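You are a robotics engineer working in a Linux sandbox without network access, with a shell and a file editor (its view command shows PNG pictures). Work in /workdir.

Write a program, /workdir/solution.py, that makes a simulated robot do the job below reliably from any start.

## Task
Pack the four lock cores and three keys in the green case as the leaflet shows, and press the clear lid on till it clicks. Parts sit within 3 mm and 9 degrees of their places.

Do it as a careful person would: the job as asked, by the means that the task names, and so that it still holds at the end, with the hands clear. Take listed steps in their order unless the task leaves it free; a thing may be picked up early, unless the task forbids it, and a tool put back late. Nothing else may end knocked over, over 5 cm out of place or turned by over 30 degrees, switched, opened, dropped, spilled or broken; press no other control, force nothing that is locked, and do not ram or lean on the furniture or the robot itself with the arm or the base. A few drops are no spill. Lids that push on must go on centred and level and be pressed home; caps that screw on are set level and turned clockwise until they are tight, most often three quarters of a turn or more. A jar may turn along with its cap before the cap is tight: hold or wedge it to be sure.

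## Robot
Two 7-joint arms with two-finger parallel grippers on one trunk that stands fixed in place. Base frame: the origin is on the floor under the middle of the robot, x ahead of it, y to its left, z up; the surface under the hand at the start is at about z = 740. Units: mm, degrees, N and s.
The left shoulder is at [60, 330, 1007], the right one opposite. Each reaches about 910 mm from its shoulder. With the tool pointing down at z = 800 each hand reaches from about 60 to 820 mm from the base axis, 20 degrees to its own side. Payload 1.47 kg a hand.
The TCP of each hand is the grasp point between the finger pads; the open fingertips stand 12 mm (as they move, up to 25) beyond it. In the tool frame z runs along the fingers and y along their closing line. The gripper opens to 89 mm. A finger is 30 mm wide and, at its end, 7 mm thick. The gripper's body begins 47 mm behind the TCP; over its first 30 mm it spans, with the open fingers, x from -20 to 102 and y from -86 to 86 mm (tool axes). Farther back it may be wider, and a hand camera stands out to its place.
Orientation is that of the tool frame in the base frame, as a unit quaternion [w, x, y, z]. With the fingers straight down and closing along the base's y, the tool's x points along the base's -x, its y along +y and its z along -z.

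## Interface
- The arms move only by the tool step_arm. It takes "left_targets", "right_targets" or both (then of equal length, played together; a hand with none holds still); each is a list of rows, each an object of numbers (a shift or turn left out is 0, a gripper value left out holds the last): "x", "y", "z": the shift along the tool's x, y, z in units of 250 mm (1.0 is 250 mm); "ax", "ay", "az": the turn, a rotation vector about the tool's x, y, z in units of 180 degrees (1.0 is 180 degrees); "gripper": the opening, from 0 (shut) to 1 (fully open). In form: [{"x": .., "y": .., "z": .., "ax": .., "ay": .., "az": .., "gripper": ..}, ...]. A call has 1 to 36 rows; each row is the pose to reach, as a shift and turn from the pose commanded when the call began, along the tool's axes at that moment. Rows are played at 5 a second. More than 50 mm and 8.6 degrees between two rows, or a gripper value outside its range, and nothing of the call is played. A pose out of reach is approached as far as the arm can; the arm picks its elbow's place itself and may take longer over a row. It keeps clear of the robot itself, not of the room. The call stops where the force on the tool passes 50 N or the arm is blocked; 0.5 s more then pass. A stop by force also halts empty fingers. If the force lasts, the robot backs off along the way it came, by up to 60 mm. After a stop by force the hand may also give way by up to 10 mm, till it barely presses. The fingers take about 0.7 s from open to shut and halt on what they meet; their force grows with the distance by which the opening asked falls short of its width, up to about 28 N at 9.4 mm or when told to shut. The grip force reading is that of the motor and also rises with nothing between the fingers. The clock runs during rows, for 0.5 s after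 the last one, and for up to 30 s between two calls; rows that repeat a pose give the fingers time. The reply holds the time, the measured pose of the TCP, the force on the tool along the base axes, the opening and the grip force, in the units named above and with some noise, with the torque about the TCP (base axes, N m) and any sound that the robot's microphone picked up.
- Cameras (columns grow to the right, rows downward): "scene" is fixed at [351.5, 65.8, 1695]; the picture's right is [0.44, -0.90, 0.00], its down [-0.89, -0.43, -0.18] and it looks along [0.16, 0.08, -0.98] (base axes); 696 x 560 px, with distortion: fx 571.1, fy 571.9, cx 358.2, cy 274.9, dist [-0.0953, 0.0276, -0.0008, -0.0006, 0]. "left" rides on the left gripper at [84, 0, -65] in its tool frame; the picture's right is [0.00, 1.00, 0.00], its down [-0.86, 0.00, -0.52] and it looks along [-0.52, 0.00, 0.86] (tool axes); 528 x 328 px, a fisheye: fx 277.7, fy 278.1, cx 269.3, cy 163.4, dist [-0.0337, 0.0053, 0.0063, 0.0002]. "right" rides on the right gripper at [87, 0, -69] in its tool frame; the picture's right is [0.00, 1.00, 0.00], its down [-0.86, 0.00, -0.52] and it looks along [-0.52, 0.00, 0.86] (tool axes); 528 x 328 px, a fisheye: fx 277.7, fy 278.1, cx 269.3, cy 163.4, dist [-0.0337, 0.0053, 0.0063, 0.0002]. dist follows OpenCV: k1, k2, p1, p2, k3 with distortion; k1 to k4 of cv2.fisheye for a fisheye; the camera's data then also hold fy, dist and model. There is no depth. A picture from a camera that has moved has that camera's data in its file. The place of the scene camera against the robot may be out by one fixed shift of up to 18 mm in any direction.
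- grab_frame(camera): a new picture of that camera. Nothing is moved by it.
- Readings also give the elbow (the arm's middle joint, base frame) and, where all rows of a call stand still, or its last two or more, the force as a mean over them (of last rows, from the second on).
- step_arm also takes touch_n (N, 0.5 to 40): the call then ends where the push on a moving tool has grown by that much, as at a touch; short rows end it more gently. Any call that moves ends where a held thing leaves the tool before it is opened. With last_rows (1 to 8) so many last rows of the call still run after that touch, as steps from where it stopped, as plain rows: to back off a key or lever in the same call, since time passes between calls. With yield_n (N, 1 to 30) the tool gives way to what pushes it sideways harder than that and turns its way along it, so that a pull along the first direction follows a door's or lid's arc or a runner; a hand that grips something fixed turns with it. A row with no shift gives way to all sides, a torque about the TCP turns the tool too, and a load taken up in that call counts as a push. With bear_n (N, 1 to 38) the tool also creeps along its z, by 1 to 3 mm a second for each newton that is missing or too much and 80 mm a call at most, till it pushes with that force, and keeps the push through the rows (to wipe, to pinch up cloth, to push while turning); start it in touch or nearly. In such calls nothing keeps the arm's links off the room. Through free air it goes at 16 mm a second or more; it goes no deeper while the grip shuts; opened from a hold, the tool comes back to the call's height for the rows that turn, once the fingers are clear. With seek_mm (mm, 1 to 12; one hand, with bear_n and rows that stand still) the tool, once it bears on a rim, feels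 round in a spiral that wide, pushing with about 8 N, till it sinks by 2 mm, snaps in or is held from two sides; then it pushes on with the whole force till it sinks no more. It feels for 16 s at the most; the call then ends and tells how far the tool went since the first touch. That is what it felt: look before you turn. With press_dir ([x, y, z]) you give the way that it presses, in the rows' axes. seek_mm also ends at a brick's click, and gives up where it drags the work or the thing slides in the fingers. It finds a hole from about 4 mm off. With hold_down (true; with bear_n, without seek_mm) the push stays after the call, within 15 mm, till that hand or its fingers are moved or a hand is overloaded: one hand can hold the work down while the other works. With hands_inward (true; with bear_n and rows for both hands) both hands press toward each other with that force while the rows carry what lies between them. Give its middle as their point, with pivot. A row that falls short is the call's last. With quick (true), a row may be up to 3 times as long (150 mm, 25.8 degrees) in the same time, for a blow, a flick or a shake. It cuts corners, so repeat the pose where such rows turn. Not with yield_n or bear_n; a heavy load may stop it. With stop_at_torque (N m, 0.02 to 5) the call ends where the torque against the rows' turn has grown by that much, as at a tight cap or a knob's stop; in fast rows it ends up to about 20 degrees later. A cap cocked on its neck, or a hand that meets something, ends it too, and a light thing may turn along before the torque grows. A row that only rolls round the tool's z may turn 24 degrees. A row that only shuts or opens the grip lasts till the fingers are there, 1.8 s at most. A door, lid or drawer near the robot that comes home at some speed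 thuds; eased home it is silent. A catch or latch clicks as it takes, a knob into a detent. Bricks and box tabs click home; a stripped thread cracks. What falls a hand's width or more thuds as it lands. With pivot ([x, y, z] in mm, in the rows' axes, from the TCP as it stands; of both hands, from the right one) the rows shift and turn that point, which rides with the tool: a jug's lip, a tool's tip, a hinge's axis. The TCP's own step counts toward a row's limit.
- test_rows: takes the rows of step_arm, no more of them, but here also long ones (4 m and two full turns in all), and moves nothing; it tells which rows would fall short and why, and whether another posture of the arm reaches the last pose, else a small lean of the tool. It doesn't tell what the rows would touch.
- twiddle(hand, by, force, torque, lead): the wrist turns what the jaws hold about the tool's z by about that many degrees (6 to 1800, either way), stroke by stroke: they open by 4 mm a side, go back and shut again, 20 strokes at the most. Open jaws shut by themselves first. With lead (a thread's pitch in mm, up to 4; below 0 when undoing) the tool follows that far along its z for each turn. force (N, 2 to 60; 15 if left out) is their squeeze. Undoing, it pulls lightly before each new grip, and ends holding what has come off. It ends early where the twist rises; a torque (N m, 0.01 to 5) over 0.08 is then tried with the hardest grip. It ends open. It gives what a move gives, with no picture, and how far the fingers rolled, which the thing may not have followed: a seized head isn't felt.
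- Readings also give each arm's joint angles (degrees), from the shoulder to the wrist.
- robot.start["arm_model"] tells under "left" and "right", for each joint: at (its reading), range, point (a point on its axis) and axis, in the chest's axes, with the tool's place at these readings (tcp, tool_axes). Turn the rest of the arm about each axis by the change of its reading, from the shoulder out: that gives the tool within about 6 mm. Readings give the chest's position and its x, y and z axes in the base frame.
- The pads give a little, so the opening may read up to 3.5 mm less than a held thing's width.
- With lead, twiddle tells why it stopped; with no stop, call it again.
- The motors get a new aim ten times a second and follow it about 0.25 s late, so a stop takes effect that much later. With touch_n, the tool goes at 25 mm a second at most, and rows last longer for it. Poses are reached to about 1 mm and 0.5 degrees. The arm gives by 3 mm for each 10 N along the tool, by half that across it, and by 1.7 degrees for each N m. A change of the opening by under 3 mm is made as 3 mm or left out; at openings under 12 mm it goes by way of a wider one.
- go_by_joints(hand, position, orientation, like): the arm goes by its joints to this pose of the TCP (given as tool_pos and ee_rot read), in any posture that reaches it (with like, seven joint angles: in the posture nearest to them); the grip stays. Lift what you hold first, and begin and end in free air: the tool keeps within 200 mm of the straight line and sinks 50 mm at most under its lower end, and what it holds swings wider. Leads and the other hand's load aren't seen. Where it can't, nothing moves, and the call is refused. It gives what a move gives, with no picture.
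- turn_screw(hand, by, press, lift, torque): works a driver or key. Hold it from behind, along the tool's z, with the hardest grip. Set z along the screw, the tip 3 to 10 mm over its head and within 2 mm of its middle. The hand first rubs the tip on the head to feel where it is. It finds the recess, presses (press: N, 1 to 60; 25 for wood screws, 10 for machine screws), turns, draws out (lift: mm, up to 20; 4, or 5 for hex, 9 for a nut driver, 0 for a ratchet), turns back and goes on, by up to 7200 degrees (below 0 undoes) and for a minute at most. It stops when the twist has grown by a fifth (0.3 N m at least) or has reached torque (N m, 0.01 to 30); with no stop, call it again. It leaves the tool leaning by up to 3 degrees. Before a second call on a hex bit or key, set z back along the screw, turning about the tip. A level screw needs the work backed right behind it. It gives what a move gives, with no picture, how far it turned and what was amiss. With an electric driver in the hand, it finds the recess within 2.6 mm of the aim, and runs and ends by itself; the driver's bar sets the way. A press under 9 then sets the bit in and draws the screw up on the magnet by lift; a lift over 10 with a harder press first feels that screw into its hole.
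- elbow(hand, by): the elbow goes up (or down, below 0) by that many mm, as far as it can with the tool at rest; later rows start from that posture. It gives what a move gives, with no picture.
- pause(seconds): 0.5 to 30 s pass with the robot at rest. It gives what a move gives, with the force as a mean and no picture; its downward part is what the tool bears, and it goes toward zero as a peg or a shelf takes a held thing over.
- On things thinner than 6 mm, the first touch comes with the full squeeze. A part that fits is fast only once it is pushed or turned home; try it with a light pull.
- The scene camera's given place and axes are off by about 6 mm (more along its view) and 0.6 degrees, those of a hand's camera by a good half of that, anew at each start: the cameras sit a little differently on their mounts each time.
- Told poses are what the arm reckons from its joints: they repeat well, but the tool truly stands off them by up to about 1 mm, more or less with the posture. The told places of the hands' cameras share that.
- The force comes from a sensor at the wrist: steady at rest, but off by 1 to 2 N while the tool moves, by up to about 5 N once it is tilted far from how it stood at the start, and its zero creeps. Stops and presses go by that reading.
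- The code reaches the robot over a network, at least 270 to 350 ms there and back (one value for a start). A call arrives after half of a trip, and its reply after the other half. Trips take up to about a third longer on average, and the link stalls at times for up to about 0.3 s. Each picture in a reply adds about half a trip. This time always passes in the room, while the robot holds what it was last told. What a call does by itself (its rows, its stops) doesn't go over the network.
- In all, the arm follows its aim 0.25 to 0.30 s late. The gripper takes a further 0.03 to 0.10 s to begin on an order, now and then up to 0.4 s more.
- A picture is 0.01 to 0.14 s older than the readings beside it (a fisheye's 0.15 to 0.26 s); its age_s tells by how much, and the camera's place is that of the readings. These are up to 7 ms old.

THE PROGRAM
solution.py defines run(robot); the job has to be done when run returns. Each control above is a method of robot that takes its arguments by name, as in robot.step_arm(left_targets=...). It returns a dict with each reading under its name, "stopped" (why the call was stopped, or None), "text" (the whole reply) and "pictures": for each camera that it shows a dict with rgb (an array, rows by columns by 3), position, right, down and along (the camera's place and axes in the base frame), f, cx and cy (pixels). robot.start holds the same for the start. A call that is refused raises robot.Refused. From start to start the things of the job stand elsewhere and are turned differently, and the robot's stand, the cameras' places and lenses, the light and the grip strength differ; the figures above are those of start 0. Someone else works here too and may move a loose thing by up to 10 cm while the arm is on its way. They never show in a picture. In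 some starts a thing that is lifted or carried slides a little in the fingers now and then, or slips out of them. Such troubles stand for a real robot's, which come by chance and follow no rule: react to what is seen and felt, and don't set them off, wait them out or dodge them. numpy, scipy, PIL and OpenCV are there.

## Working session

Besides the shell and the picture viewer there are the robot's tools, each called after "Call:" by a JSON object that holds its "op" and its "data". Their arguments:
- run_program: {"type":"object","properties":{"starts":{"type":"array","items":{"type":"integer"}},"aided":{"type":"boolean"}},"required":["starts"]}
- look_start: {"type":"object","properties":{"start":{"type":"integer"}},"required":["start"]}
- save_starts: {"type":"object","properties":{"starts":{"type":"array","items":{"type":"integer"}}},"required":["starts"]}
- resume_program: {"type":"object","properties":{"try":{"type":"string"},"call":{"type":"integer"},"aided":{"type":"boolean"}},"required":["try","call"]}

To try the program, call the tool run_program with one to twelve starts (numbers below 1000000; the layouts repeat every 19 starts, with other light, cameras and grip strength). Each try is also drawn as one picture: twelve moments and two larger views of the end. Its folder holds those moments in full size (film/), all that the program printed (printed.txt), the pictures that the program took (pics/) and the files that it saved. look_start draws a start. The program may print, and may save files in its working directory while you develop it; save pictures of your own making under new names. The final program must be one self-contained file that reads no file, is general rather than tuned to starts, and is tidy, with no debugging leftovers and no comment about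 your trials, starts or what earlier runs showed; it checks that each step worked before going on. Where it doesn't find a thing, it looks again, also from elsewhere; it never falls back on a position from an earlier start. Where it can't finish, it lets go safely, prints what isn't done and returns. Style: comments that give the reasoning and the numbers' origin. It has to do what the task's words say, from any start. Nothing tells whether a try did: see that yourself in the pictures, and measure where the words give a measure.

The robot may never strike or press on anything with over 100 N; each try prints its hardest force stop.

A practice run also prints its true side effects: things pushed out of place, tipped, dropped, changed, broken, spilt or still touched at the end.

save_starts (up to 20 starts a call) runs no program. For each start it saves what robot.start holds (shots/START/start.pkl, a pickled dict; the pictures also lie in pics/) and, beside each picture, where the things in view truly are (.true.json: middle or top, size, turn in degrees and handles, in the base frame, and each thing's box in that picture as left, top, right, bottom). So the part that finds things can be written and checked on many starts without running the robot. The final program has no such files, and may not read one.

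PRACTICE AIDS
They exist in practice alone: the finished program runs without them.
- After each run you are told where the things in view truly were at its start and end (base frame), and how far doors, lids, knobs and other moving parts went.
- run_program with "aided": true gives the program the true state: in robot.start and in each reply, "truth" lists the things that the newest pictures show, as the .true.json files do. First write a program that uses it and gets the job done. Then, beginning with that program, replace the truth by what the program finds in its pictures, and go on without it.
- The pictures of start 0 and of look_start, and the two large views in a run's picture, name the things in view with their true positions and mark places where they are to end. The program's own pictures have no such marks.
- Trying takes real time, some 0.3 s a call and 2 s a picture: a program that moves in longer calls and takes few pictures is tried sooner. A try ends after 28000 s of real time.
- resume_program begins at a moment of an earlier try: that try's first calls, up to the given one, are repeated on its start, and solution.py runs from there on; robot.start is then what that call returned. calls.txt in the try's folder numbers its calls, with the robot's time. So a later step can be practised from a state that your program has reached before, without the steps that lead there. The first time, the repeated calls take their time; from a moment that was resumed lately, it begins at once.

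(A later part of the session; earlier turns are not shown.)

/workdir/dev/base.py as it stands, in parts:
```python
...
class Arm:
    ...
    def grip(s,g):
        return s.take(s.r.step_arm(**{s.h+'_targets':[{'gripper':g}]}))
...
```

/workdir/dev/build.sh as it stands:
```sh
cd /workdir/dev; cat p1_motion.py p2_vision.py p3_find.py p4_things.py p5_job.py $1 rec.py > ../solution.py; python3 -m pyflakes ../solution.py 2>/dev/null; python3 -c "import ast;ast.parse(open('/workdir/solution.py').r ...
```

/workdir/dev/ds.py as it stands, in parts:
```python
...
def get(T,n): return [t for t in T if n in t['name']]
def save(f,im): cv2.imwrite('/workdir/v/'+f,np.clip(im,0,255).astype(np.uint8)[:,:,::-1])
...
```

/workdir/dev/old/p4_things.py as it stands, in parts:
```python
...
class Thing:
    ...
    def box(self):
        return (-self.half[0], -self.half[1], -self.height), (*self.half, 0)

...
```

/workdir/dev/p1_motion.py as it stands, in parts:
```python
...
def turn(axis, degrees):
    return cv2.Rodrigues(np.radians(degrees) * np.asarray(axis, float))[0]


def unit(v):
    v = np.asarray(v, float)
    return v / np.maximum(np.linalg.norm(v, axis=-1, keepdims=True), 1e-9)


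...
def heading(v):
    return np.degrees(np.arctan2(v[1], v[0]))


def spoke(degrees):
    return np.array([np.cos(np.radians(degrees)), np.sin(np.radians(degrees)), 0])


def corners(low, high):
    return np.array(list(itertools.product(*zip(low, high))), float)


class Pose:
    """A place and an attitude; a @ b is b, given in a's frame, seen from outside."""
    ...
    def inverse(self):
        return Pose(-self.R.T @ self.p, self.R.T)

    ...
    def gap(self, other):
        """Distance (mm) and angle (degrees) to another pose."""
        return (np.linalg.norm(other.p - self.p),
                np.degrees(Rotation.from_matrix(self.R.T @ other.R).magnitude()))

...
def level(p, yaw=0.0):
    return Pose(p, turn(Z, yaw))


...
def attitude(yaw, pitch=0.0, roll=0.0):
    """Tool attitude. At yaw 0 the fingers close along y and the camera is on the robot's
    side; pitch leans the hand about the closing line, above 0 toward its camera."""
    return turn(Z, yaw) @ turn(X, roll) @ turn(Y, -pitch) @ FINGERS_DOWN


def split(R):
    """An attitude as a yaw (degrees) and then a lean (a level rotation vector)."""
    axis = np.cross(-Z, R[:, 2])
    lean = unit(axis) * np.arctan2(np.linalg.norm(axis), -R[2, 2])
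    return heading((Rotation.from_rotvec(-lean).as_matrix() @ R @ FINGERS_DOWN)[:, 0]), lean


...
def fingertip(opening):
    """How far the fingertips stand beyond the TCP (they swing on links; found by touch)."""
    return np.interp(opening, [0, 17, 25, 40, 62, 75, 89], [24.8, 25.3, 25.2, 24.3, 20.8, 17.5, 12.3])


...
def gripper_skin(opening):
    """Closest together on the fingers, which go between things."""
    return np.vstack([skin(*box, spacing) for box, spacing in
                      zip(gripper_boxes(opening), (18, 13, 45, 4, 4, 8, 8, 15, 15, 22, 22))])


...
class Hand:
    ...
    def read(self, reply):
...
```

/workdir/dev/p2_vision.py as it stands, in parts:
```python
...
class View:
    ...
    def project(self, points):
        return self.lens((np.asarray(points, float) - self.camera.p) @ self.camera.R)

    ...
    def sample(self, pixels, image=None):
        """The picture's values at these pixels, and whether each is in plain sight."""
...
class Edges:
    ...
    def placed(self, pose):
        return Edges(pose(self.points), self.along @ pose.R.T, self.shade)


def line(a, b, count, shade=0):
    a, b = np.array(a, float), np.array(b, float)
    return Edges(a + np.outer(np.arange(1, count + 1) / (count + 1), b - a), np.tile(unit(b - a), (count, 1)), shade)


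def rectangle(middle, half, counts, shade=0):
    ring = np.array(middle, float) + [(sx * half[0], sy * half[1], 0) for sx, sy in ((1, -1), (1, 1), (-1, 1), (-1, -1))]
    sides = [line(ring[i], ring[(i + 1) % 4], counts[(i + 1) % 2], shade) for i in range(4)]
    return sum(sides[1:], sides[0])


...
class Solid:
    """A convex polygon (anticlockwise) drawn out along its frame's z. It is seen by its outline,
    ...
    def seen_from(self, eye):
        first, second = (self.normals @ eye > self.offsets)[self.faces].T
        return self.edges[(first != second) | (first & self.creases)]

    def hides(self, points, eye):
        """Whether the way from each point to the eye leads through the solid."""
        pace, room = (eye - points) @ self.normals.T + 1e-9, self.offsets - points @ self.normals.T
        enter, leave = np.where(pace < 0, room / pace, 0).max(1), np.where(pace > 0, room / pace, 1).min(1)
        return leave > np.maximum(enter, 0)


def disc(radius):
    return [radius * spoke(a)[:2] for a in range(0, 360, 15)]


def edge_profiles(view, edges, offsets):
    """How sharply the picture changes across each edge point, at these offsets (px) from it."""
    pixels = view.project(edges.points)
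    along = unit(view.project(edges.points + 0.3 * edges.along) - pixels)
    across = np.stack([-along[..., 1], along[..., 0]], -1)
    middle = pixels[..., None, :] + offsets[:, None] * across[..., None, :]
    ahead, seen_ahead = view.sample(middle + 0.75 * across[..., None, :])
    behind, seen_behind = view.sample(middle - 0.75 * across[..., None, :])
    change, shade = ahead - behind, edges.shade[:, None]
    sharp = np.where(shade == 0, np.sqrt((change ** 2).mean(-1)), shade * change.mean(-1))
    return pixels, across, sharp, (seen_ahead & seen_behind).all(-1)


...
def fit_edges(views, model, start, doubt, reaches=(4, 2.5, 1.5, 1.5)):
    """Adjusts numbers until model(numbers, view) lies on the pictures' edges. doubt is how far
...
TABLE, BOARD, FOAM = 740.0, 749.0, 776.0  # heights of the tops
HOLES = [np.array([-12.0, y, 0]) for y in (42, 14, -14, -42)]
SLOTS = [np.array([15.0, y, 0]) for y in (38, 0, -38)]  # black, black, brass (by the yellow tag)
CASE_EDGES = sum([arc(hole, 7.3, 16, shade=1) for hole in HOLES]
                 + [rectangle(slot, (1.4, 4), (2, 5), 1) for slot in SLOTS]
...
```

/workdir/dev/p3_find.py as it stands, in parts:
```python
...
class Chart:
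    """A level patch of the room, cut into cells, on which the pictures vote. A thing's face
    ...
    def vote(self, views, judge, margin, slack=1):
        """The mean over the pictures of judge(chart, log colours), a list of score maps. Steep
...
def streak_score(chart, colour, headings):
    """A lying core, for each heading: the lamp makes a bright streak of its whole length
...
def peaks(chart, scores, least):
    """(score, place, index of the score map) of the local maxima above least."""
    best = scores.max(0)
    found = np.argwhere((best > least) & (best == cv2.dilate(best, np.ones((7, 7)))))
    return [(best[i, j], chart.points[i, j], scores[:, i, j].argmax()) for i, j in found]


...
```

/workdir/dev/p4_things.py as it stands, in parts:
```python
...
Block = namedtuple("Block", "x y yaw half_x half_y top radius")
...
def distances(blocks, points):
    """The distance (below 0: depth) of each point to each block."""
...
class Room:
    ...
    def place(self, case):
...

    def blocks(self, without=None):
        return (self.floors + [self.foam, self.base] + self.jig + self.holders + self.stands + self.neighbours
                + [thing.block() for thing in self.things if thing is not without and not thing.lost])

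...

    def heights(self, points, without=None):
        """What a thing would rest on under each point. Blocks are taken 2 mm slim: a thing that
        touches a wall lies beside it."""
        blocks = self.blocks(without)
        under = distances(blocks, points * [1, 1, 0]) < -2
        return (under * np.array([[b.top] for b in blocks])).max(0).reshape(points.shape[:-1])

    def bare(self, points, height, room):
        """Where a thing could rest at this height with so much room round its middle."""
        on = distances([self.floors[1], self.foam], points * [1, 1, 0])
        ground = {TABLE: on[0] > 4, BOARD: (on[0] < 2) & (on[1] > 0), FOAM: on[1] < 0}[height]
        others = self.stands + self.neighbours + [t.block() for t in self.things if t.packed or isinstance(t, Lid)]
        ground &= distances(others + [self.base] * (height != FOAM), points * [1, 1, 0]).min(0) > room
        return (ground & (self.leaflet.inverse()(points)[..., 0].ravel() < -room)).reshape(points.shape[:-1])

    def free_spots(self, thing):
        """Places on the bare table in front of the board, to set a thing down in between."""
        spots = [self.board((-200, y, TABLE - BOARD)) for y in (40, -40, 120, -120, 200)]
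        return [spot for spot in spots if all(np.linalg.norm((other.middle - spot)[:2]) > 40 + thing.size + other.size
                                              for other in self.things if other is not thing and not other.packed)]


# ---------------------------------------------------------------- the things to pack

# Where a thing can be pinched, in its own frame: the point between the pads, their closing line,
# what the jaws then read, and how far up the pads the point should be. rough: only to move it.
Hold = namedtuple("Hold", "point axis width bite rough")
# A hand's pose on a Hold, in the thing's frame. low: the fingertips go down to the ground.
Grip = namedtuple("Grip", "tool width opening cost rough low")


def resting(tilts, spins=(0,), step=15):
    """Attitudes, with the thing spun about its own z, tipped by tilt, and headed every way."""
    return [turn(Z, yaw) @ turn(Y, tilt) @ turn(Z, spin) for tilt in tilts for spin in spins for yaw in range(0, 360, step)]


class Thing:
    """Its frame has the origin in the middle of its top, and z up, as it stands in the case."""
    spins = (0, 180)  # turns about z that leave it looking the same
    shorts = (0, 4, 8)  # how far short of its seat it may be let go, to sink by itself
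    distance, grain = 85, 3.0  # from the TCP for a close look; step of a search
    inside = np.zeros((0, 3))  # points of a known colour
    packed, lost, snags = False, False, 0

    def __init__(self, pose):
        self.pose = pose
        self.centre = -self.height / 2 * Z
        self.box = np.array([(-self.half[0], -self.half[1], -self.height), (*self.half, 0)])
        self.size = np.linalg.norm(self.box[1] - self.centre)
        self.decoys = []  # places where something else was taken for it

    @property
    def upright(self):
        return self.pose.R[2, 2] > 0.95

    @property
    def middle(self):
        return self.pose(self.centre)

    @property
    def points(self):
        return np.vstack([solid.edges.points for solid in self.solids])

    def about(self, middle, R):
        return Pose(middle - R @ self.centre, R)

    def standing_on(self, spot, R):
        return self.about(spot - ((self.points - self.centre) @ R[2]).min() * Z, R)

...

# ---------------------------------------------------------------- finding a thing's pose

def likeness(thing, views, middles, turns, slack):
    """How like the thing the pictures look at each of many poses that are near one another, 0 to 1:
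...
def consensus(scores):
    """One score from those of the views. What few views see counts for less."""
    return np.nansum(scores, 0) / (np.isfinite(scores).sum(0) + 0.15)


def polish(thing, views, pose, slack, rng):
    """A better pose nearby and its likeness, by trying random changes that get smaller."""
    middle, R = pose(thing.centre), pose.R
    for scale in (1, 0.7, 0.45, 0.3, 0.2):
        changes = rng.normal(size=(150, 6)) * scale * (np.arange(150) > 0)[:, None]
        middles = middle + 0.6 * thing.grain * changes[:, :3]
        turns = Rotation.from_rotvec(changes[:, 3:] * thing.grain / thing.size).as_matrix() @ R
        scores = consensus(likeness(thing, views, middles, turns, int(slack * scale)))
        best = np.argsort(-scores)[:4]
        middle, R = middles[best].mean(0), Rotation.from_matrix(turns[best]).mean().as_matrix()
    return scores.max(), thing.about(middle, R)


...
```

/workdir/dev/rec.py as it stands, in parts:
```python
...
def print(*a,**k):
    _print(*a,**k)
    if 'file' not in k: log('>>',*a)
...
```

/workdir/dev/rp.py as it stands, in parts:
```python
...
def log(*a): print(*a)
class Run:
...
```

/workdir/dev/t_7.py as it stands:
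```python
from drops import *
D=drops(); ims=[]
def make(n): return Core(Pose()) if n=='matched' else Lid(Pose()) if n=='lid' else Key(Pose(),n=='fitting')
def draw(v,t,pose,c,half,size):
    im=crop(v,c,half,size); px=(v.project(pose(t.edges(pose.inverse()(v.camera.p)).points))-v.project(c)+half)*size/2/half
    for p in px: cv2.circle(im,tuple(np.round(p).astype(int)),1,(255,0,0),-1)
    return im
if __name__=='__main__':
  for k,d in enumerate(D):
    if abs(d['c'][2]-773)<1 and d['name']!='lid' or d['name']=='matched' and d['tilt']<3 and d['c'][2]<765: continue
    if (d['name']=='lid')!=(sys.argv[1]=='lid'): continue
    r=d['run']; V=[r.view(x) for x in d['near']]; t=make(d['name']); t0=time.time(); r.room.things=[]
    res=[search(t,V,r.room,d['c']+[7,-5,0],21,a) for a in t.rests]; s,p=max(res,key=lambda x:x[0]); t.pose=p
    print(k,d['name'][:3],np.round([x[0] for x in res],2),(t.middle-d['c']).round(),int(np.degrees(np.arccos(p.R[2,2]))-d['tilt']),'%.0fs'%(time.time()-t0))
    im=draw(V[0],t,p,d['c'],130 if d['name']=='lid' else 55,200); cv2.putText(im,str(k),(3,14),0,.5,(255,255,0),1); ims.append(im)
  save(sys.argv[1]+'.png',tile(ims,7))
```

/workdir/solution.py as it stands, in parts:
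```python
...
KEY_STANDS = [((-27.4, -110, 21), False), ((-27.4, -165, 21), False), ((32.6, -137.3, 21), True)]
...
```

```bash
cd /workdir/dev; python3 - <<'E'
s=open('p4_things.py').read()
a=s.index('# ---------------------------------------------------------------- the things to pack')
head=s[:a]
head=head.replace('''    def blocks(self, without=None):
        return (self.floors + [self.foam, self.base] + self.jig + self.holders + self.stands + self.neighbours
''','''    @property
    def cruise(self):
        """A height clear of the whole kit, on which the lid reaches 808, and of anything stood on end."""
        return max([826] + [thing.block().top + 15 for thing in self.things if not thing.lost])

    def blocks(self, without=None, graze=0):
        """graze lowers what things lie on, for fingertips that may go right down to it."""
        grounds = [ground._replace(top=ground.top - graze) for ground in self.floors + [self.foam]]
        return (grounds + [self.base] + self.jig + self.holders + self.stands + self.neighbours
''')
head=head.replace('''    def bare(self, points, height, room):''','''    def bare(self, points, height, room):''')
head=head.replace("[t.block() for t in self.things if t.packed or isinstance(t, Lid)]","[t.block() for t in self.things if t.packed or (isinstance(t, Lid) and not t.lost)]")
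head=head.replace("if other is not thing and not other.packed)]","if other is not thing and not other.lost)]")
body='''# ---------------------------------------------------------------- the things to pack

# Where a thing can be pinched, in its own frame: the point between the pads and their closing
# line; what the jaws then read, and their openings before and after; how far up the pads the point
# should be. A hold with a cost is a makeshift, only good for moving the thing to a better place.
Hold = namedtuple("Hold", "point axis width opening release bite cost")
# A hand's pose on a Hold, in the thing's frame. low: the fingertips go down to the ground.
Grip = namedtuple("Grip", "hold tool cost low")
PITCHES = [sign * pitch for pitch in (6, 12, 18, 24, 30, 36, 45, 55, 65) for sign in (1, -1)] + [0]


def resting(tilts, spins=(0,), step=15):
    """Attitudes, with the thing spun about its own z, tipped by tilt, and headed every way."""
    return [turn(Z, yaw) @ turn(Y, tilt) @ turn(Z, spin) for tilt in tilts for spin in spins for yaw in range(0, 360, step)]


class Thing:
    """Its frame has the origin in the middle of its top, and z up, as it stands in the case.
    Its attitudes are: standing; fallen, on level ground; askew, leaning on something."""
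    spins = (0, 180)  # turns about z that leave it looking the same
    shorts = (0, 4, 8, 12)  # how far short of its seat it may be let go, to sink by itself
    distance, grain = 85, 3.0  # from the TCP for a close look; step of a search
    inside = np.zeros((0, 3))  # points of a known colour
    packed, lost, snags = False, True, 0

    def __init__(self, pose):
        self.pose = pose
        self.centre = -self.height / 2 * Z
        self.box = np.array([(-self.half[0], -self.half[1], -self.height), (*self.half, 0)])
        self.size = np.linalg.norm(self.box[1] - self.centre)
        self.points = np.vstack([solid.edges.points for solid in self.solids])
        self.decoys = []  # places where something else was taken for it

    @property
    def upright(self):
        return self.pose.R[2, 2] > 0.997

    @property
    def middle(self):
        return self.pose(self.centre)

    def about(self, middle, R):
        return Pose(middle - R @ self.centre, R)

    def resting_on(self, spot, R):
        return self.about(spot - ((self.points - self.centre) @ R[2]).min() * Z, R)

    def block(self):
        points = self.pose(self.points)
        middle, size, yaw = cv2.minAreaRect(points[:, :2].astype(np.float32))
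        return Block(*middle, yaw, size[0] / 2, size[1] / 2, points[:, 2].max(), 0)

    def alike(self, pose):
        return [pose @ level((0, 0, 0), spin) for spin in self.spins]

    def nests(self, room):
        """Poses in which it stands sunk in something."""
        return [room.case @ Pose(seat + (self.height - self.depth) * Z) for seat in self.seats]

    def grips(self, room):
        """The ways to take it as it lies. The pads may stand aside of the point, to get past a
        wall, or to take a low thing with the corner of a leaning finger."""
        grips, own = [], self.pose.inverse()
        for hold, side in itertools.product(self.holds, (1,) if self.upright else (1, -1)):
            point, axis = self.pose(hold.point), side * self.pose.R @ hold.axis
            if abs(axis[2]) > 0.55:
                continue
            height = max(point[2] - room.heights(point[None], self, hold.opening / 2 * axis)[0], 1.4) - 0.5
            for pitch in PITCHES:
                R = attitude(heading(axis) - 90, pitch, np.degrees(np.arcsin(axis[2])))
                slope, steep, places = R[2, 0], -R[2, 2], []
                corner = [(height * abs(slope) - 15) * np.sign(slope)] if height < 4 and pitch else []
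                for aside in [0, 5, -5, 9, -9, 12, -12] + corner:
                    bite = (height - 15 * abs(slope) - aside * slope) / steep
                    if bite > min(3.5, 0.95 * height * steep):
                        places.append((aside, min(bite, hold.bite), bite < hold.bite))
                for aside, bite, low in places:
                    tool = own @ Pose(point - R @ (aside, 0, fingertip(hold.width) - bite), R)
                    outside = np.abs(tool(gripper_skin(hold.opening)) - self.centre) - (self.box[1] - self.centre)
                    if outside.max(1).min() > 1:
                        grips.append(Grip(hold, tool, hold.cost + 0.6 * (abs(aside) - abs(places[0][0])), low))
        return sorted(grips, key=lambda grip: grip.cost)

    def edges(self, eye):
        """The edges that show to an eye; both in the thing's frame."""
        shown = []
        for solid in self.solids:
            shown.append(solid.seen_from(eye))
            for other in self.solids:
                if other is not solid:
                    shown[-1] = shown[-1][~other.hides(shown[-1].points, eye)]
        return sum(shown[1:], shown[0])

    def sightings(self, views, room, middle, half, kinds):
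        """(likeness, pose) where it may be in a patch of the room, in so many kinds of attitude; best first."""
        found = [polish(self, views, pose) for pose in self.nests(room) if (np.abs(pose.p - middle)[:2] < half).all()]
        counts = np.ceil(np.array(half) / 45).astype(int)
        for tile in itertools.product(*map(range, counts)):
            spot = middle[:2] + ((2 * np.array(tile) + 1) / counts - 1) * half
            for attitudes in (self.standing, self.fallen, self.askew)[:kinds]:
                found += search(self, views, room, spot, half / counts, attitudes)
        return sorted(found, key=lambda pair: -pair[0])

    def settle(self, views, pose):
        """The pose, with what the outline leaves open decided."""
        return pose

    def measure(self, views, room, kinds):
        """Finds it again in close views and measures its pose; tells whether it is there."""
        score, pose = max(self.sightings(views, room, self.middle, np.array([18, 18]), kinds), key=lambda pair: pair[0], default=(0, None))
        self.score = score
        if score < self.least:
            return False
        pose = self.settle(views, pose)
        middle, edges = pose(self.centre), {view: self.edges(pose.inverse()(view.camera.p)) for view in views}

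        def moved(numbers):
            return self.about(middle + numbers[:3], turn(Z, numbers[3]) @ pose.R)

        numbers, self.agreement = fit_edges(views, lambda n, view: edges[view].placed(moved(n)), np.zeros(4), (2, 2, 1, 2), (3, 2, 1.5))
        self.pose = moved(numbers)
        return True


class Core(Thing):
    name, half, height = "lock core", (8.3, 8.3), 27
    seats, depth, push = HOLES, 15, 20  # mm into the foam; N to seat it
    spins, least = range(0, 360, 15), 0.3
    solids = [Solid(disc(8.2), -2.5, 0, shiny=True), Solid(disc(6.05), -27, -1, shiny=True)]
    standing, fallen = [np.eye(3)], resting([84]) + [turn(Y, 180)]  # lying, the thin end sags by 6 degrees
    askew = resting([30, 62, 100, 115])
    stages = [standing, resting([84], step=30)]
    # By the flange; by the body; by its ends, beside a wall, where it turns to fit jaws that stand askew.
    holds = ([Hold(-1.2 * Z, Y, 16.4, 30, 22.5, 7.5, 0), Hold(-22 * Z, Y, 12.2, 28, 22.5, 5, 6)]
             + [Hold(-13.5 * Z, turn(X, skew) @ turn(Y, 6) @ Z, 27.7, 36, 34, 5.5, 4 + abs(skew) / 6) for skew in (0, 12, -12)])

    def block(self):
        return Block(*self.pose.p[:2], 0, 0, 0, self.pose.p[2], 8.3) if self.upright else super().block()


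class Key(Thing):
    height, depth, push, least = 48, 21, 15, 0.3
    seats = SLOTS
    standing, fallen = [turn(Y, -3)], resting([90]) + resting([78, 90, 102], [90])
    askew = resting([78, 102]) + resting([60, 125], [0, 90]) + resting([80, 100], [-40, 40])
    # Flat or on edge with the head toward the robot, the hand can lean nearly in line with it.
    stages = [[turn(Z, yaw) @ turn(Y, -90) @ turn(Z, spin) for yaw in (0, 25, -25) for spin in (0, 90)]]

    def __init__(self, pose, brass):
        self.name, self.half, self.brass = *(("brass key", (1.45, 10.8)) if brass else ("black key", (2.5, 10.8))), brass
        flat = Pose(R=np.array([Y, Z, X]).T)
        # Right halves of the head (a plate with its corners cut off), the shoulder and the blade.
        self.solids = [Solid(half + [(-y, z) for y, z in half[::-1]], -thick, thick, flat) for half, thick in (
            ([(6.4, -20.5), (10.8, -16.1), (10.8, -4.1), (6.7, 0)], self.half[0]),
            ([(5, -25), (5, -19)], 1.15), ([(1.6, -48), (3.6, -45.5), (3.6, -24)], 1.1))]
        self.inside = np.array([(0, y, z) for y in (-7, 0, 7) for z in (-7, -11, -15)]
                               + [(0, 0, z) for z in range(-44, -20, 6)] * brass, float)
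        self.holds = [Hold(-9 * Z, X, 2 * self.half[0], 20, 14, 5, 0), Hold(-10 * Z, Y, 21.6, 32, 28, 5, 0)]
        super().__init__(pose)

    def nests(self, room):
        return super().nests(room) + [room.case @ Pose(top, self.standing[0]) for top in KEY_STANDS]

    def tint(self, colour):
        """How like its colour these log colours are, 0 to 1."""
        warmth = colour[..., 0] - colour[..., 2]
        if self.brass:
            return np.clip((warmth - 0.45) / 0.25 + np.maximum(colour[..., 0] - 5.3, 0) * 4, 0, 1)
        return np.clip((4.55 - colour.mean(-1)) / 0.3, 0, 1) * np.clip((0.25 - np.abs(warmth)) / 0.15, 0, 1)


class Lid(Thing):
    name, half, height = "lid", (29.4, 62.3), 47
    seats, depth, push, shorts = [np.zeros(3)], 15, 44, (0,)
    distance, grain, least, WALL = 115, 5.0, 0.3, 2.4
    solids = [Solid(corners((-29.4, -62.3), half)[[0, 2, 3, 1]], -47, -0.2)]
    standing, fallen = resting([0], step=10)[:18], resting([90], step=10)[:18] + resting([90], [90], 10)[:18]
    askew = resting([15, 30, 75], step=10) + resting([12], [90], 10)
    # On its side or its back, it is first stood on end: each move can tip it by a quarter turn.
    stages = [[np.eye(3)], resting([90], [90], 30), resting([90, 180], step=90)]
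    # Across it; the same with the closing line tilted, at the end of the arm's reach; from top to rim.
    holds = ([Hold(np.array([0, y, -11]), X, 58.8, opening, 72, 10, 0) for y in (0,) for opening in (76, 70)]
             + [Hold(np.array([0, y, z]), X, 58.8, 76, 72, 10, 3) for y, z in ((25, -11), (-25, -11), (52, -11), (-52, -11), (52, -36), (-52, -36))]
             + [Hold(-14 * Z, turn(Y, roll) @ X, 58.8, 88, 84, 10, 4) for roll in (12, -12, 20, -20, 28, -28)]
             + [Hold(np.array([x, y, -23.5]), Z, 47, 66, 62, 10, 3) for x in (24, -24) for y in (0, 57, -57)])

    def edges(self, eye):
        """It is clear, so all of its edges show; but the rim shows by its inside where the wall is seen from within."""
        edges = rectangle((0, 0, -0.2), self.half, (8, 16))
        for axis, sign in itertools.product((0, 1), (1, -1)):
            out, along = sign * np.eye(3)[axis], np.eye(3)[1 - axis] * (self.half[1 - axis] - self.WALL)
            within = eye @ out < self.half[axis] and eye[2] > -self.height
            middle = out * (self.half[axis] - self.WALL * within) - self.height * Z
            edges += line(middle - along, middle + along, (16, 8)[axis])
        outline = self.solids[0].seen_from(eye)
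        return edges + outline[np.abs(outline.along[:, 2]) > 0.9][1::3]

    def settle(self, views, pose):
        """The outline is the same both ways up. A green line marks the rim, unless the lid stands on it."""
        def greenness(pose):
            ring, ridges = rectangle((0, 0, -46), (28.6, 61.5), (12, 24)).placed(pose), []
            for view in views:
                pixels, across = edge_normals(view, ring)
                rgb, seen = view.sample(pixels[:, None] + np.arange(-6, 7)[:, None] * across[:, None])
                green = np.log(rgb[seen.all(1)] + 10) @ (-0.5, 1, -0.5)
                ridges += list(green[:, 3:-3].max(1) - green[:, [0, -1]].max(1))
            return np.clip(np.array(ridges) / 0.06, 0, 1).mean() + 0.3 * (pose.R[2, 2] > 0.7)

        return max((pose, self.about(pose(self.centre), pose.R @ turn(Y, 180))), key=greenness)


'''
tail=s[s.index("# ---------------------------------------------------------------- finding a thing's pose"):s.index('def polish(')]+'''def polish(thing, views, pose, askew=False):
    """(likeness, a better pose nearby), by trying random changes that get smaller. Only a
    thing that is askew may change its tilt and height; that freedom is taken off its score."""
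    middle, R, rng = pose(thing.centre), pose.R, np.random.default_rng(0)
    free = [1, 1, askew, askew, askew, pose.R[2, 2] < 0.997 or len(thing.standing) > 1]
    for scale in (1, 0.7, 0.45, 0.3, 0.2):
        changes = rng.normal(size=(150, 6)) * free * scale * (np.arange(150) > 0)[:, None]
        middles = middle + 0.6 * thing.grain * changes[:, :3]
        turns = Rotation.from_rotvec(changes[:, 3:] * thing.grain / thing.size).as_matrix() @ R
        scores = consensus(likeness(thing, views, middles, turns, int(0.7 * thing.grain * scale)))
        best = np.argsort(-scores)[:4]
        middle, R = middles[best].mean(0), Rotation.from_matrix(turns[best]).mean().as_matrix()
    return scores.max() - 0.06 * askew, thing.about(middle, R)


def search(thing, views, room, middle, half, attitudes):
    """The best few (likeness, pose) of the thing, resting in these attitudes within half of middle."""
    spots = Chart((*middle, 0), half, thing.grain).points.reshape(-1, 3)
    ground = Chart((*middle, 0), half + thing.size + 8, 1.0)
    heights, cells = room.heights(ground.points, thing), np.round(spots - ground.points[0, 0]).astype(int)
    found = []
    for R in attitudes:
        points = (thing.points[::3] - thing.centre) @ R.T
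        x, y = np.round(points[:, :2]).astype(int).T
        middles = spots + np.outer((heights[cells[:, :1] + x, cells[:, 1:2] + y] - points[:, 2]).max(1), Z)
        scores = consensus(likeness(thing, views, middles, R[None], round(0.7 * thing.grain)))
        found += [(scores[i], thing.about(middles[i], R)) for i in np.argsort(-scores)[:4]]
    starts = []
    for _, pose in sorted(found, key=lambda pair: -pair[0]):
        if len(starts) < 6 and all(pose.gap(other)[0] > 2 * thing.grain or pose.gap(other)[1] > 20 for other in starts):
            starts.append(pose)
    return [polish(thing, views, pose, attitudes is thing.askew) for pose in starts]
'''
head=head.replace('''    def heights(self, points, without=None):
        """What a thing would rest on under each point. Blocks are taken 2 mm slim: a thing that
        touches a wall lies beside it."""
        blocks = self.blocks(without)
        under = distances(blocks, points * [1, 1, 0]) < -2
''','''    def heights(self, points, without=None):
        """What a thing would rest on under each point. Blocks are taken 2 mm slim: a thing that
        touches a wall lies beside it."""
        blocks = self.blocks(without)
        under = distances(blocks, points * [1, 1, 0]) < -2
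''')
body=body.replace("room.heights(point[None], self, hold.opening / 2 * axis)[0]","room.heights(point + np.outer((1, -1), hold.width / 2 * axis), self).max()")
open('p4_things.py','w').write(head+body+tail)
s=open('p2_vision.py').read()
s=s.replace('''def edge_profiles(view, edges, offsets):
    """How sharply the picture changes across each edge point, at these offsets (px) from it."""
    pixels = view.project(edges.points)
    along = unit(view.project(edges.points + 0.3 * edges.along) - pixels)
    across = np.stack([-along[..., 1], along[..., 0]], -1)
''','''def edge_normals(view, edges):
    """Each edge point's pixel, and the direction across the edge there."""
    pixels = view.project(edges.points)
    along = unit(view.project(edges.points + 0.3 * edges.along) - pixels)
    return pixels, np.stack([-along[..., 1], along[..., 0]], -1)


def edge_profiles(view, edges, offsets):
    """How sharply the picture changes across each edge point, at these offsets (px) from it."""
    pixels, across = edge_normals(view, edges)
''')
s=s.replace("CASE_EDGES = sum(","KEY_STANDS = [(-27.4, -110, 21), (-27.4, -165, 21), (32.6, -137.3, 21)]  # the tops of the keys in them\nCASE_EDGES = sum(")
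open('p2_vision.py','w').write(s)
E
cat > ins.py <<'E'
from rp import *
import re
def make(n): return Core(Pose()) if 'core' in n else Lid(Pose()) if 'lid' in n else Key(Pose(),'fitting' in n or 'brass' in n)
def inspects(pat):
    for d in sorted(glob.glob('/workdir/runs/'+pat)):
        n=d.split('/')[-1]
        ls=open(d+'/log.txt').read().split('\n'); r=None; name=None
        for l in ls:
            m=re.match(r'\[\d+\|\d+\] plan (lock core|black key|brass key|lid)',l)
            if m: name=m[1]
            m=re.match(r'\[(\d+)\|\d+\] measured \[(.*?)\] \[(.*?)\]',l)
            if not m: continue
            r=r or Run(n); i=int(m[1]); p=np.array(m[3].split(),float); dp=np.array(m[2].split(),float)
            sh=[x for x in r.shots if x['i']<=i and 'inspect' in x['tag']][-2:]; hv=[x for x in r.shots if i<x['i']<i+12 and 'pick' in x['tag']][:1]
            key={'lock core':'matched','lid':'lid'}.get(name,'key')
            T=[t for x in sh+hv for t in x['truth'] if key in t['name']]
            if not T: continue
            t=min(T,key=lambda t:np.linalg.norm((np.array(t['centre'])-p)[:2]))
            yield dict(run=r,n=n,name=name,old=p,before=p-dp,truth=t,shots=sh,hover=hv)
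E
cat > t_11.py <<'E'
from ins import *
res={}
for d in inspects(sys.argv[1]):
    r=d['run']; V=[r.view(x) for x in d['shots']]; t=make(d['name']); tr=d['truth']; c=np.array(tr['centre']); r.room.things=[]
    if tr['tilt']>10: continue
    t.pose=t.about(c+[3,-4,0],np.eye(3)); t0=time.time(); ok=t.measure(V,r.room,1)
    e=t.middle-c; eo=d['old']-c-[0,0,t.height/2]; k=d['name']
    if 'key' in k: eo[0]+=1.25
    s2=t.sightings(V,r.room,c+[3,-4,0],np.array([18,18]),2); alt=max([s for s,p in s2 if p.R[2,2]<.9])
    res.setdefault(k,[]).append(np.r_[t.score,t.agreement if ok else 0,alt,e,eo,time.time()-t0])
    if np.abs(e-eo).max()>1.3 or alt>t.score-.03: print(d['n'],d['shots'][0]['i'],k,res[k][-1].round(2))
np.set_printoptions(suppress=True,linewidth=150)
for k,v in res.items():
    v=np.array(v); print(k,len(v),'\n min',v.min(0).round(2),'\n max',v.max(0).round(2),'\n mean',v.mean(0).round(2),'\n sd',v.std(0).round(2))
E
(python3 t_11.py '014*' > o1.txt 2>&1 & python3 t_11.py '01[35]*' > o2.txt 2>&1; wait); cat o1.txt o2.txt
```

```text
014_start51 486 brass key [ 0.45  0.39  0.5   0.75  0.76 -0.9   1.55  0.9  -0.4   0.76]
014_start51 533 brass key [ 0.45  0.46  0.49  0.83  0.85 -1.26  1.85  0.9  -1.1   0.73]
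lock core 37 
 min [ 0.55  0.6   0.41 -1.09 -2.1  -0.38 -1.   -2.   -0.3   0.39] 
 max [0.89 0.86 0.55 1.32 1.24 1.81 1.7  1.3  1.9  0.53] 
 mean [ 0.73  0.72  0.46 -0.2  -0.07  0.64 -0.15 -0.04  0.78  0.44] 
 sd [0.1  0.06 0.03 0.55 0.65 0.48 0.59 0.61 0.63 0.04]
black key 14 
 min [ 0.59  0.73  0.28 -1.38 -0.71 -0.69 -1.35 -0.8  -0.9   0.56] 
 max [0.71 0.89 0.41 1.03 1.55 0.46 1.05 1.4  0.4  0.73] 
 mean [ 0.64  0.81  0.35 -0.5   0.32 -0.16 -0.49  0.28 -0.29  0.63] 
 sd [0.03 0.04 0.03 0.67 0.63 0.32 0.68 0.61 0.38 0.05]
brass key 10 
 min [ 0.45  0.39  0.29 -1.32 -0.45 -1.26 -0.75 -0.6  -1.1   0.56] 
 max [0.69 0.8  0.5  0.92 1.84 0.26 1.85 1.8  0.2  0.76] 
 mean [ 0.61  0.68  0.36 -0.08  0.54 -0.36  0.22  0.52 -0.3   0.67] 
 sd [0.08 0.16 0.07 0.77 0.68 0.44 0.92 0.72 0.35 0.07]
lid 2 
 min [ 0.72  0.76  0.33 -0.53 -0.31 -0.37 -0.5  -0.3  -0.3   0.95] 
 max [0.73 0.81 0.4  1.33 0.6  0.53 1.3  0.5  0.5  1.07] 
 mean [0.72 0.79 0.37 0.4  0.15 0.08 0.4  0.1  0.1  1.01] 
 sd [0.   0.02 0.03 0.93 0.46 0.45 0.9  0.4  0.4  0.06]
015_start67 168 lock core [ 0.69  0.65  0.45 -0.36  1.12  1.49 -2.1   1.1  -2.4   0.45]
015_start72 157 lock core [ 0.54  0.69  0.54 -0.88  1.33 -0.01 -0.8   1.3   0.3   0.5 ]
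lock core 53 
 min [ 0.54  0.61  0.37 -1.04 -1.05 -0.37 -2.1  -1.2  -2.4   0.39] 
 max [0.88 0.82 0.56 1.34 2.55 1.62 1.4  2.5  2.   0.54] 
 mean [ 0.71  0.72  0.46 -0.09  0.17  0.62 -0.12  0.18  0.65  0.46] 
 sd [0.09 0.06 0.04 0.55 0.7  0.5  0.61 0.71 0.67 0.04]
black key 24 
 min [ 0.57  0.67  0.29 -1.29 -0.68 -0.65 -1.25 -0.8  -0.7   0.55] 
 max [0.78 0.88 0.43 0.83 2.75 0.49 0.85 2.6  0.5  0.77] 
 mean [ 0.64  0.78  0.35 -0.5   0.6  -0.06 -0.51  0.53 -0.15  0.65] 
 sd [0.05 0.05 0.03 0.56 0.93 0.34 0.58 0.92 0.33 0.06]
brass key 12 
 min [ 0.61  0.72  0.29 -1.02 -0.76 -0.33 -1.05 -0.8  -0.4   0.55] 
 max [0.7  0.8  0.35 0.8  2.55 0.6  0.85 2.4  0.7  0.7 ] 
 mean [ 0.64  0.77  0.31 -0.41  0.71  0.11 -0.43  0.66  0.09  0.63] 
 sd [0.02 0.03 0.02 0.49 0.92 0.29 0.48 0.91 0.33 0.04]
lid 19 
 min [ 0.61  0.6   0.29 -1.13 -1.71 -0.51 -1.2  -1.8  -0.4   0.9 ] 
 max [0.77 0.8  0.43 0.71 3.7  1.62 0.7  3.4  1.4  1.12] 
 mean [ 0.7   0.68  0.37 -0.13  0.15  0.12 -0.14  0.12  0.1   1.  ] 
 sd [0.04 0.05 0.04 0.46 1.32 0.52 0.47 1.3  0.47 0.07]
```

```bash
cd /workdir/dev; python3 - <<'E'
s=open('p4_things.py').read()
s=s.replace('''        return Block(*self.pose.p[:2], 0, 0, 0, self.pose.p[2], 8.3) if self.upright else super().block()
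''','''        return Block(*self.pose.p[:2], 0, 0, 0, self.pose.p[2], 8.3) if self.upright else super().block()

    def sightings(self, views, room, middle, half, kinds):
        """Steel on the grey table has a faint outline. Its shine is the surer sign, and adds to the likeness."""
        signs, headings = [], np.arange(0, 180, 15)
        for ground in (TABLE, BOARD, FOAM):
            faces, streaks = (Chart((*middle[:2], ground + up), half + 12, 1.5) for up in (self.height, 11))
            bare = room.bare(faces.points, ground) & (np.abs(faces.points - middle)[..., :2] < half).all(-1)
            if ground != FOAM:  # there, each slot looks like a keyway
                signs += [(score, Pose(point)) for score, point, _ in peaks(faces, bare * faces.vote(views, face_score, 6), 0.8)]
            scores = streaks.vote(views, lambda chart, colour: streak_score(chart, colour, headings), 8)
            signs += [(score, self.resting_on(point - 11 * Z, self.fallen[index + end]))
                      for score, point, index in peaks(streaks, bare * scores, 0.8) for end in (0, 12)]
        found = super().sightings(views, room, middle, half, kinds) if max(half) < 150 else []
        for score, pose in sorted(signs, key=lambda sign: -sign[0])[:24]:
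            like, pose = polish(self, views, pose)
            found.append((like + 0.2 * score, pose))
        return sorted(found, key=lambda pair: -pair[0])
''')
s=s.replace('''    def bare(self, points, height, room):
        """Where a thing could rest at this height with so much room round its middle."""''','''    def bare(self, points, height, room=4):
        """Where a core could rest at this height, with so much room round its middle."""''')
open('p4_things.py','w').write(s)
E
cat > t_12.py <<'E'
from ins import *
np.set_printoptions(suppress=True,linewidth=170)
res={}; rng=np.random.default_rng(1)
for d in inspects(sys.argv[1]):
    r=d['run']; V=[r.view(x) for x in d['shots']]; tr=d['truth']; c=np.array(tr['centre']); r.room.things=[]
    allT=[t for x in d['shots'] for t in x['truth']]
    if 'core' in d['name']:
        t=make('core'); t.pose=t.about(c+[3,-4,0],np.eye(3)); ok=t.measure(V,r.room,2); 
        res.setdefault('core%d'%(tr['tilt']>10),[]).append(t.score)
        if (t.upright)!=(tr['tilt']<10) or np.abs(t.middle-c).max()>2.6: print('BAD',d['n'],d['shots'][0]['i'],t.score,(t.middle-c).round(1))
        if tr['tilt']>10: print(d['n'],'lying',round(t.score,2),(t.middle-c).round(1),round(heading(t.pose.R[:,2])),(t.pose.p-d['old']).round(1))
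    if rng.random()<.5: continue
    for nm,key in (('core','matched'),('black','key'),('brass','fitting'),('lid','lid')):
        p=c+50*spoke(rng.uniform(0,360))
        if any(key in u['name'] and np.linalg.norm((u['centre']-p)[:2])<(100 if nm=='lid' else 45) for u in allT): continue
        t=make(nm); t.pose=t.about(p,np.eye(3)); t.measure(V,r.room,3); res.setdefault('false '+nm,[]).append(t.score)
for k,v in res.items(): print(k,len(v),np.percentile(v,[0,5,25,50,75,95,100]).round(2))
E
(python3 t_12.py '014*' > o1.txt 2>&1 & python3 t_12.py '01[35]*' > o2.txt 2>&1; wait); cat o1.txt o2.txt
```

```text
014_start38 lying 0.95 [-0.6 -0.1 -0.2] 90 [-2.3 29.7 -0.2]
014_start38 lying 1.04 [ 0.   0.4 -0. ] 92 [-0.2 30.7 -0.1]
014_start38 lying 0.94 [-0.5  0.1 -0.2] 90 [ 2.1  2.8 -0.2]
014_start40 lying 0.86 [-1.5  0.6 -0.9] -175 [-0.1  0.8 -1. ]
014_start42 lying 0.9 [ 0.9 -2.1  1.6] -156 [-0.6  0.4  1.5]
014_start42 lying 0.91 [ 0.8 -2.   0.3] -112 [ 0.6 -0.9  0.2]
014_start42 lying 0.89 [ 1.1 -1.7  1.6] -111 [ 0.9 -0.1  1.5]
014_start42 lying 0.97 [ 1.  -1.9  0.3] -112 [ 0.7 -1.9  0.2]
014_start46 lying 0.82 [ 0.6 -0.   0.2] 79 [-0.7 -0.8  0.1]
014_start46 lying 0.69 [ 0.6 -0.7  0.5] 55 [0.2 2.  0.4]
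014_start51 lying 0.99 [ 0.1 -0.4  0.4] 96 [0.6 2.1 0.4]
014_start51 lying 0.9 [ 0.1 -1.1 -0.2] 73 [ 0.2  1.4 -0.3]
core0 37 [0.76 0.8  0.91 1.   1.11 1.15 1.16]
false core 37 [0.03 0.19 0.25 0.35 0.44 0.48 0.58]
false black 33 [0.03 0.09 0.16 0.25 0.3  0.47 0.51]
false brass 37 [0.08 0.09 0.18 0.26 0.34 0.44 0.56]
false lid 38 [0.13 0.17 0.26 0.31 0.35 0.4  0.47]
core1 12 [0.69 0.76 0.88 0.91 0.95 1.01 1.04]
013_start44 lying 0.91 [-0.2  0.   1.1] 101 [0.4 1.2 1.1]
013_start44 lying 0.9 [0.3 0.2 0.6] 93 [0.3 1.2 0.5]
core0 53 [0.77 0.8  0.9  0.96 1.03 1.14 1.17]
false core 53 [0.09 0.14 0.26 0.34 0.42 0.48 0.54]
false black 53 [0.04 0.1  0.18 0.27 0.36 0.63 0.73]
false brass 54 [0.07 0.07 0.2  0.26 0.35 0.47 0.6 ]
false lid 43 [0.09 0.16 0.23 0.3  0.37 0.43 0.45]
core1 2 [0.9  0.9  0.9  0.9  0.91 0.91 0.91]
```

```bash
cd /workdir/dev; cat > t_13.py <<'E'
from ins import *
from t_7 import draw
from drops import crop
ims=[]; rng=np.random.default_rng(2)
def show(V,t,txt):
    for v in V[:2]:
        im=draw(v,t,t.pose,t.middle,55,200); cv2.putText(im,txt,(3,14),0,.45,(255,255,0),1); ims.append(im)
for d in inspects(sys.argv[1]):
    r=d['run']; tr=d['truth']; c=np.array(tr['centre']); r.room.things=[]
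    allT=[t for x in d['shots'] for t in x['truth']]; V=[r.view(x) for x in d['shots']]
    if d['n']=='014_start51' and 'brass' in d['name']:
        t=make('brass'); t.pose=t.about(c,np.eye(3)); t.measure(V,r.room,1); show(V,t,'51 %.2f'%t.score); print(tr)
    for nm,key in (('black','key'),('brass','fitting')):
        p=c+50*spoke(rng.uniform(0,360))
        if any(key in u['name'] and np.linalg.norm((u['centre']-p)[:2])<(45) for u in allT): continue
        t=make(nm); t.pose=t.about(p,np.eye(3)); t.measure(V,r.room,3)
        if t.score>.48: show(V,t,'%s %.2f'%(nm,t.score))
save(sys.argv[2],tile(ims,8))
E
(python3 t_13.py '014*' a.png > o1.txt 2>&1 & python3 t_13.py '015_start[56]*' b.png > o2.txt 2>&1; wait); cat o1.txt o2.txt; python3 -c "
import cv2,numpy as np
a,b=cv2.imread('/workdir/v/a.png'),cv2.imread('/workdir/v/b.png'); cv2.imwrite('/workdir/v/a.png',np.vstack([a,b]))"
```

```text
{'name': 'fitting key', 'centre': [724.0, -117.0, 773.0], 'size': [22.0, 3.0, 48.0], 'yaw': -90.0, 'tilt': 3, 'foot_top_z': [749.0, 797.0]}
{'name': 'fitting key', 'centre': [704.0, -18.0, 779.0], 'size': [22.0, 3.0, 48.0], 'yaw': -90.0, 'tilt': 4, 'foot_top_z': [755.0, 803.0]}
{'name': 'fitting key', 'centre': [704.0, -18.0, 779.0], 'size': [22.0, 3.0, 48.0], 'yaw': -90.0, 'tilt': 4, 'foot_top_z': [755.0, 803.0]}
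{'name': 'fitting key', 'centre': [704.0, -18.0, 779.0], 'size': [22.0, 3.0, 48.0], 'yaw': -90.0, 'tilt': 4, 'foot_top_z': [755.0, 803.0]}
```

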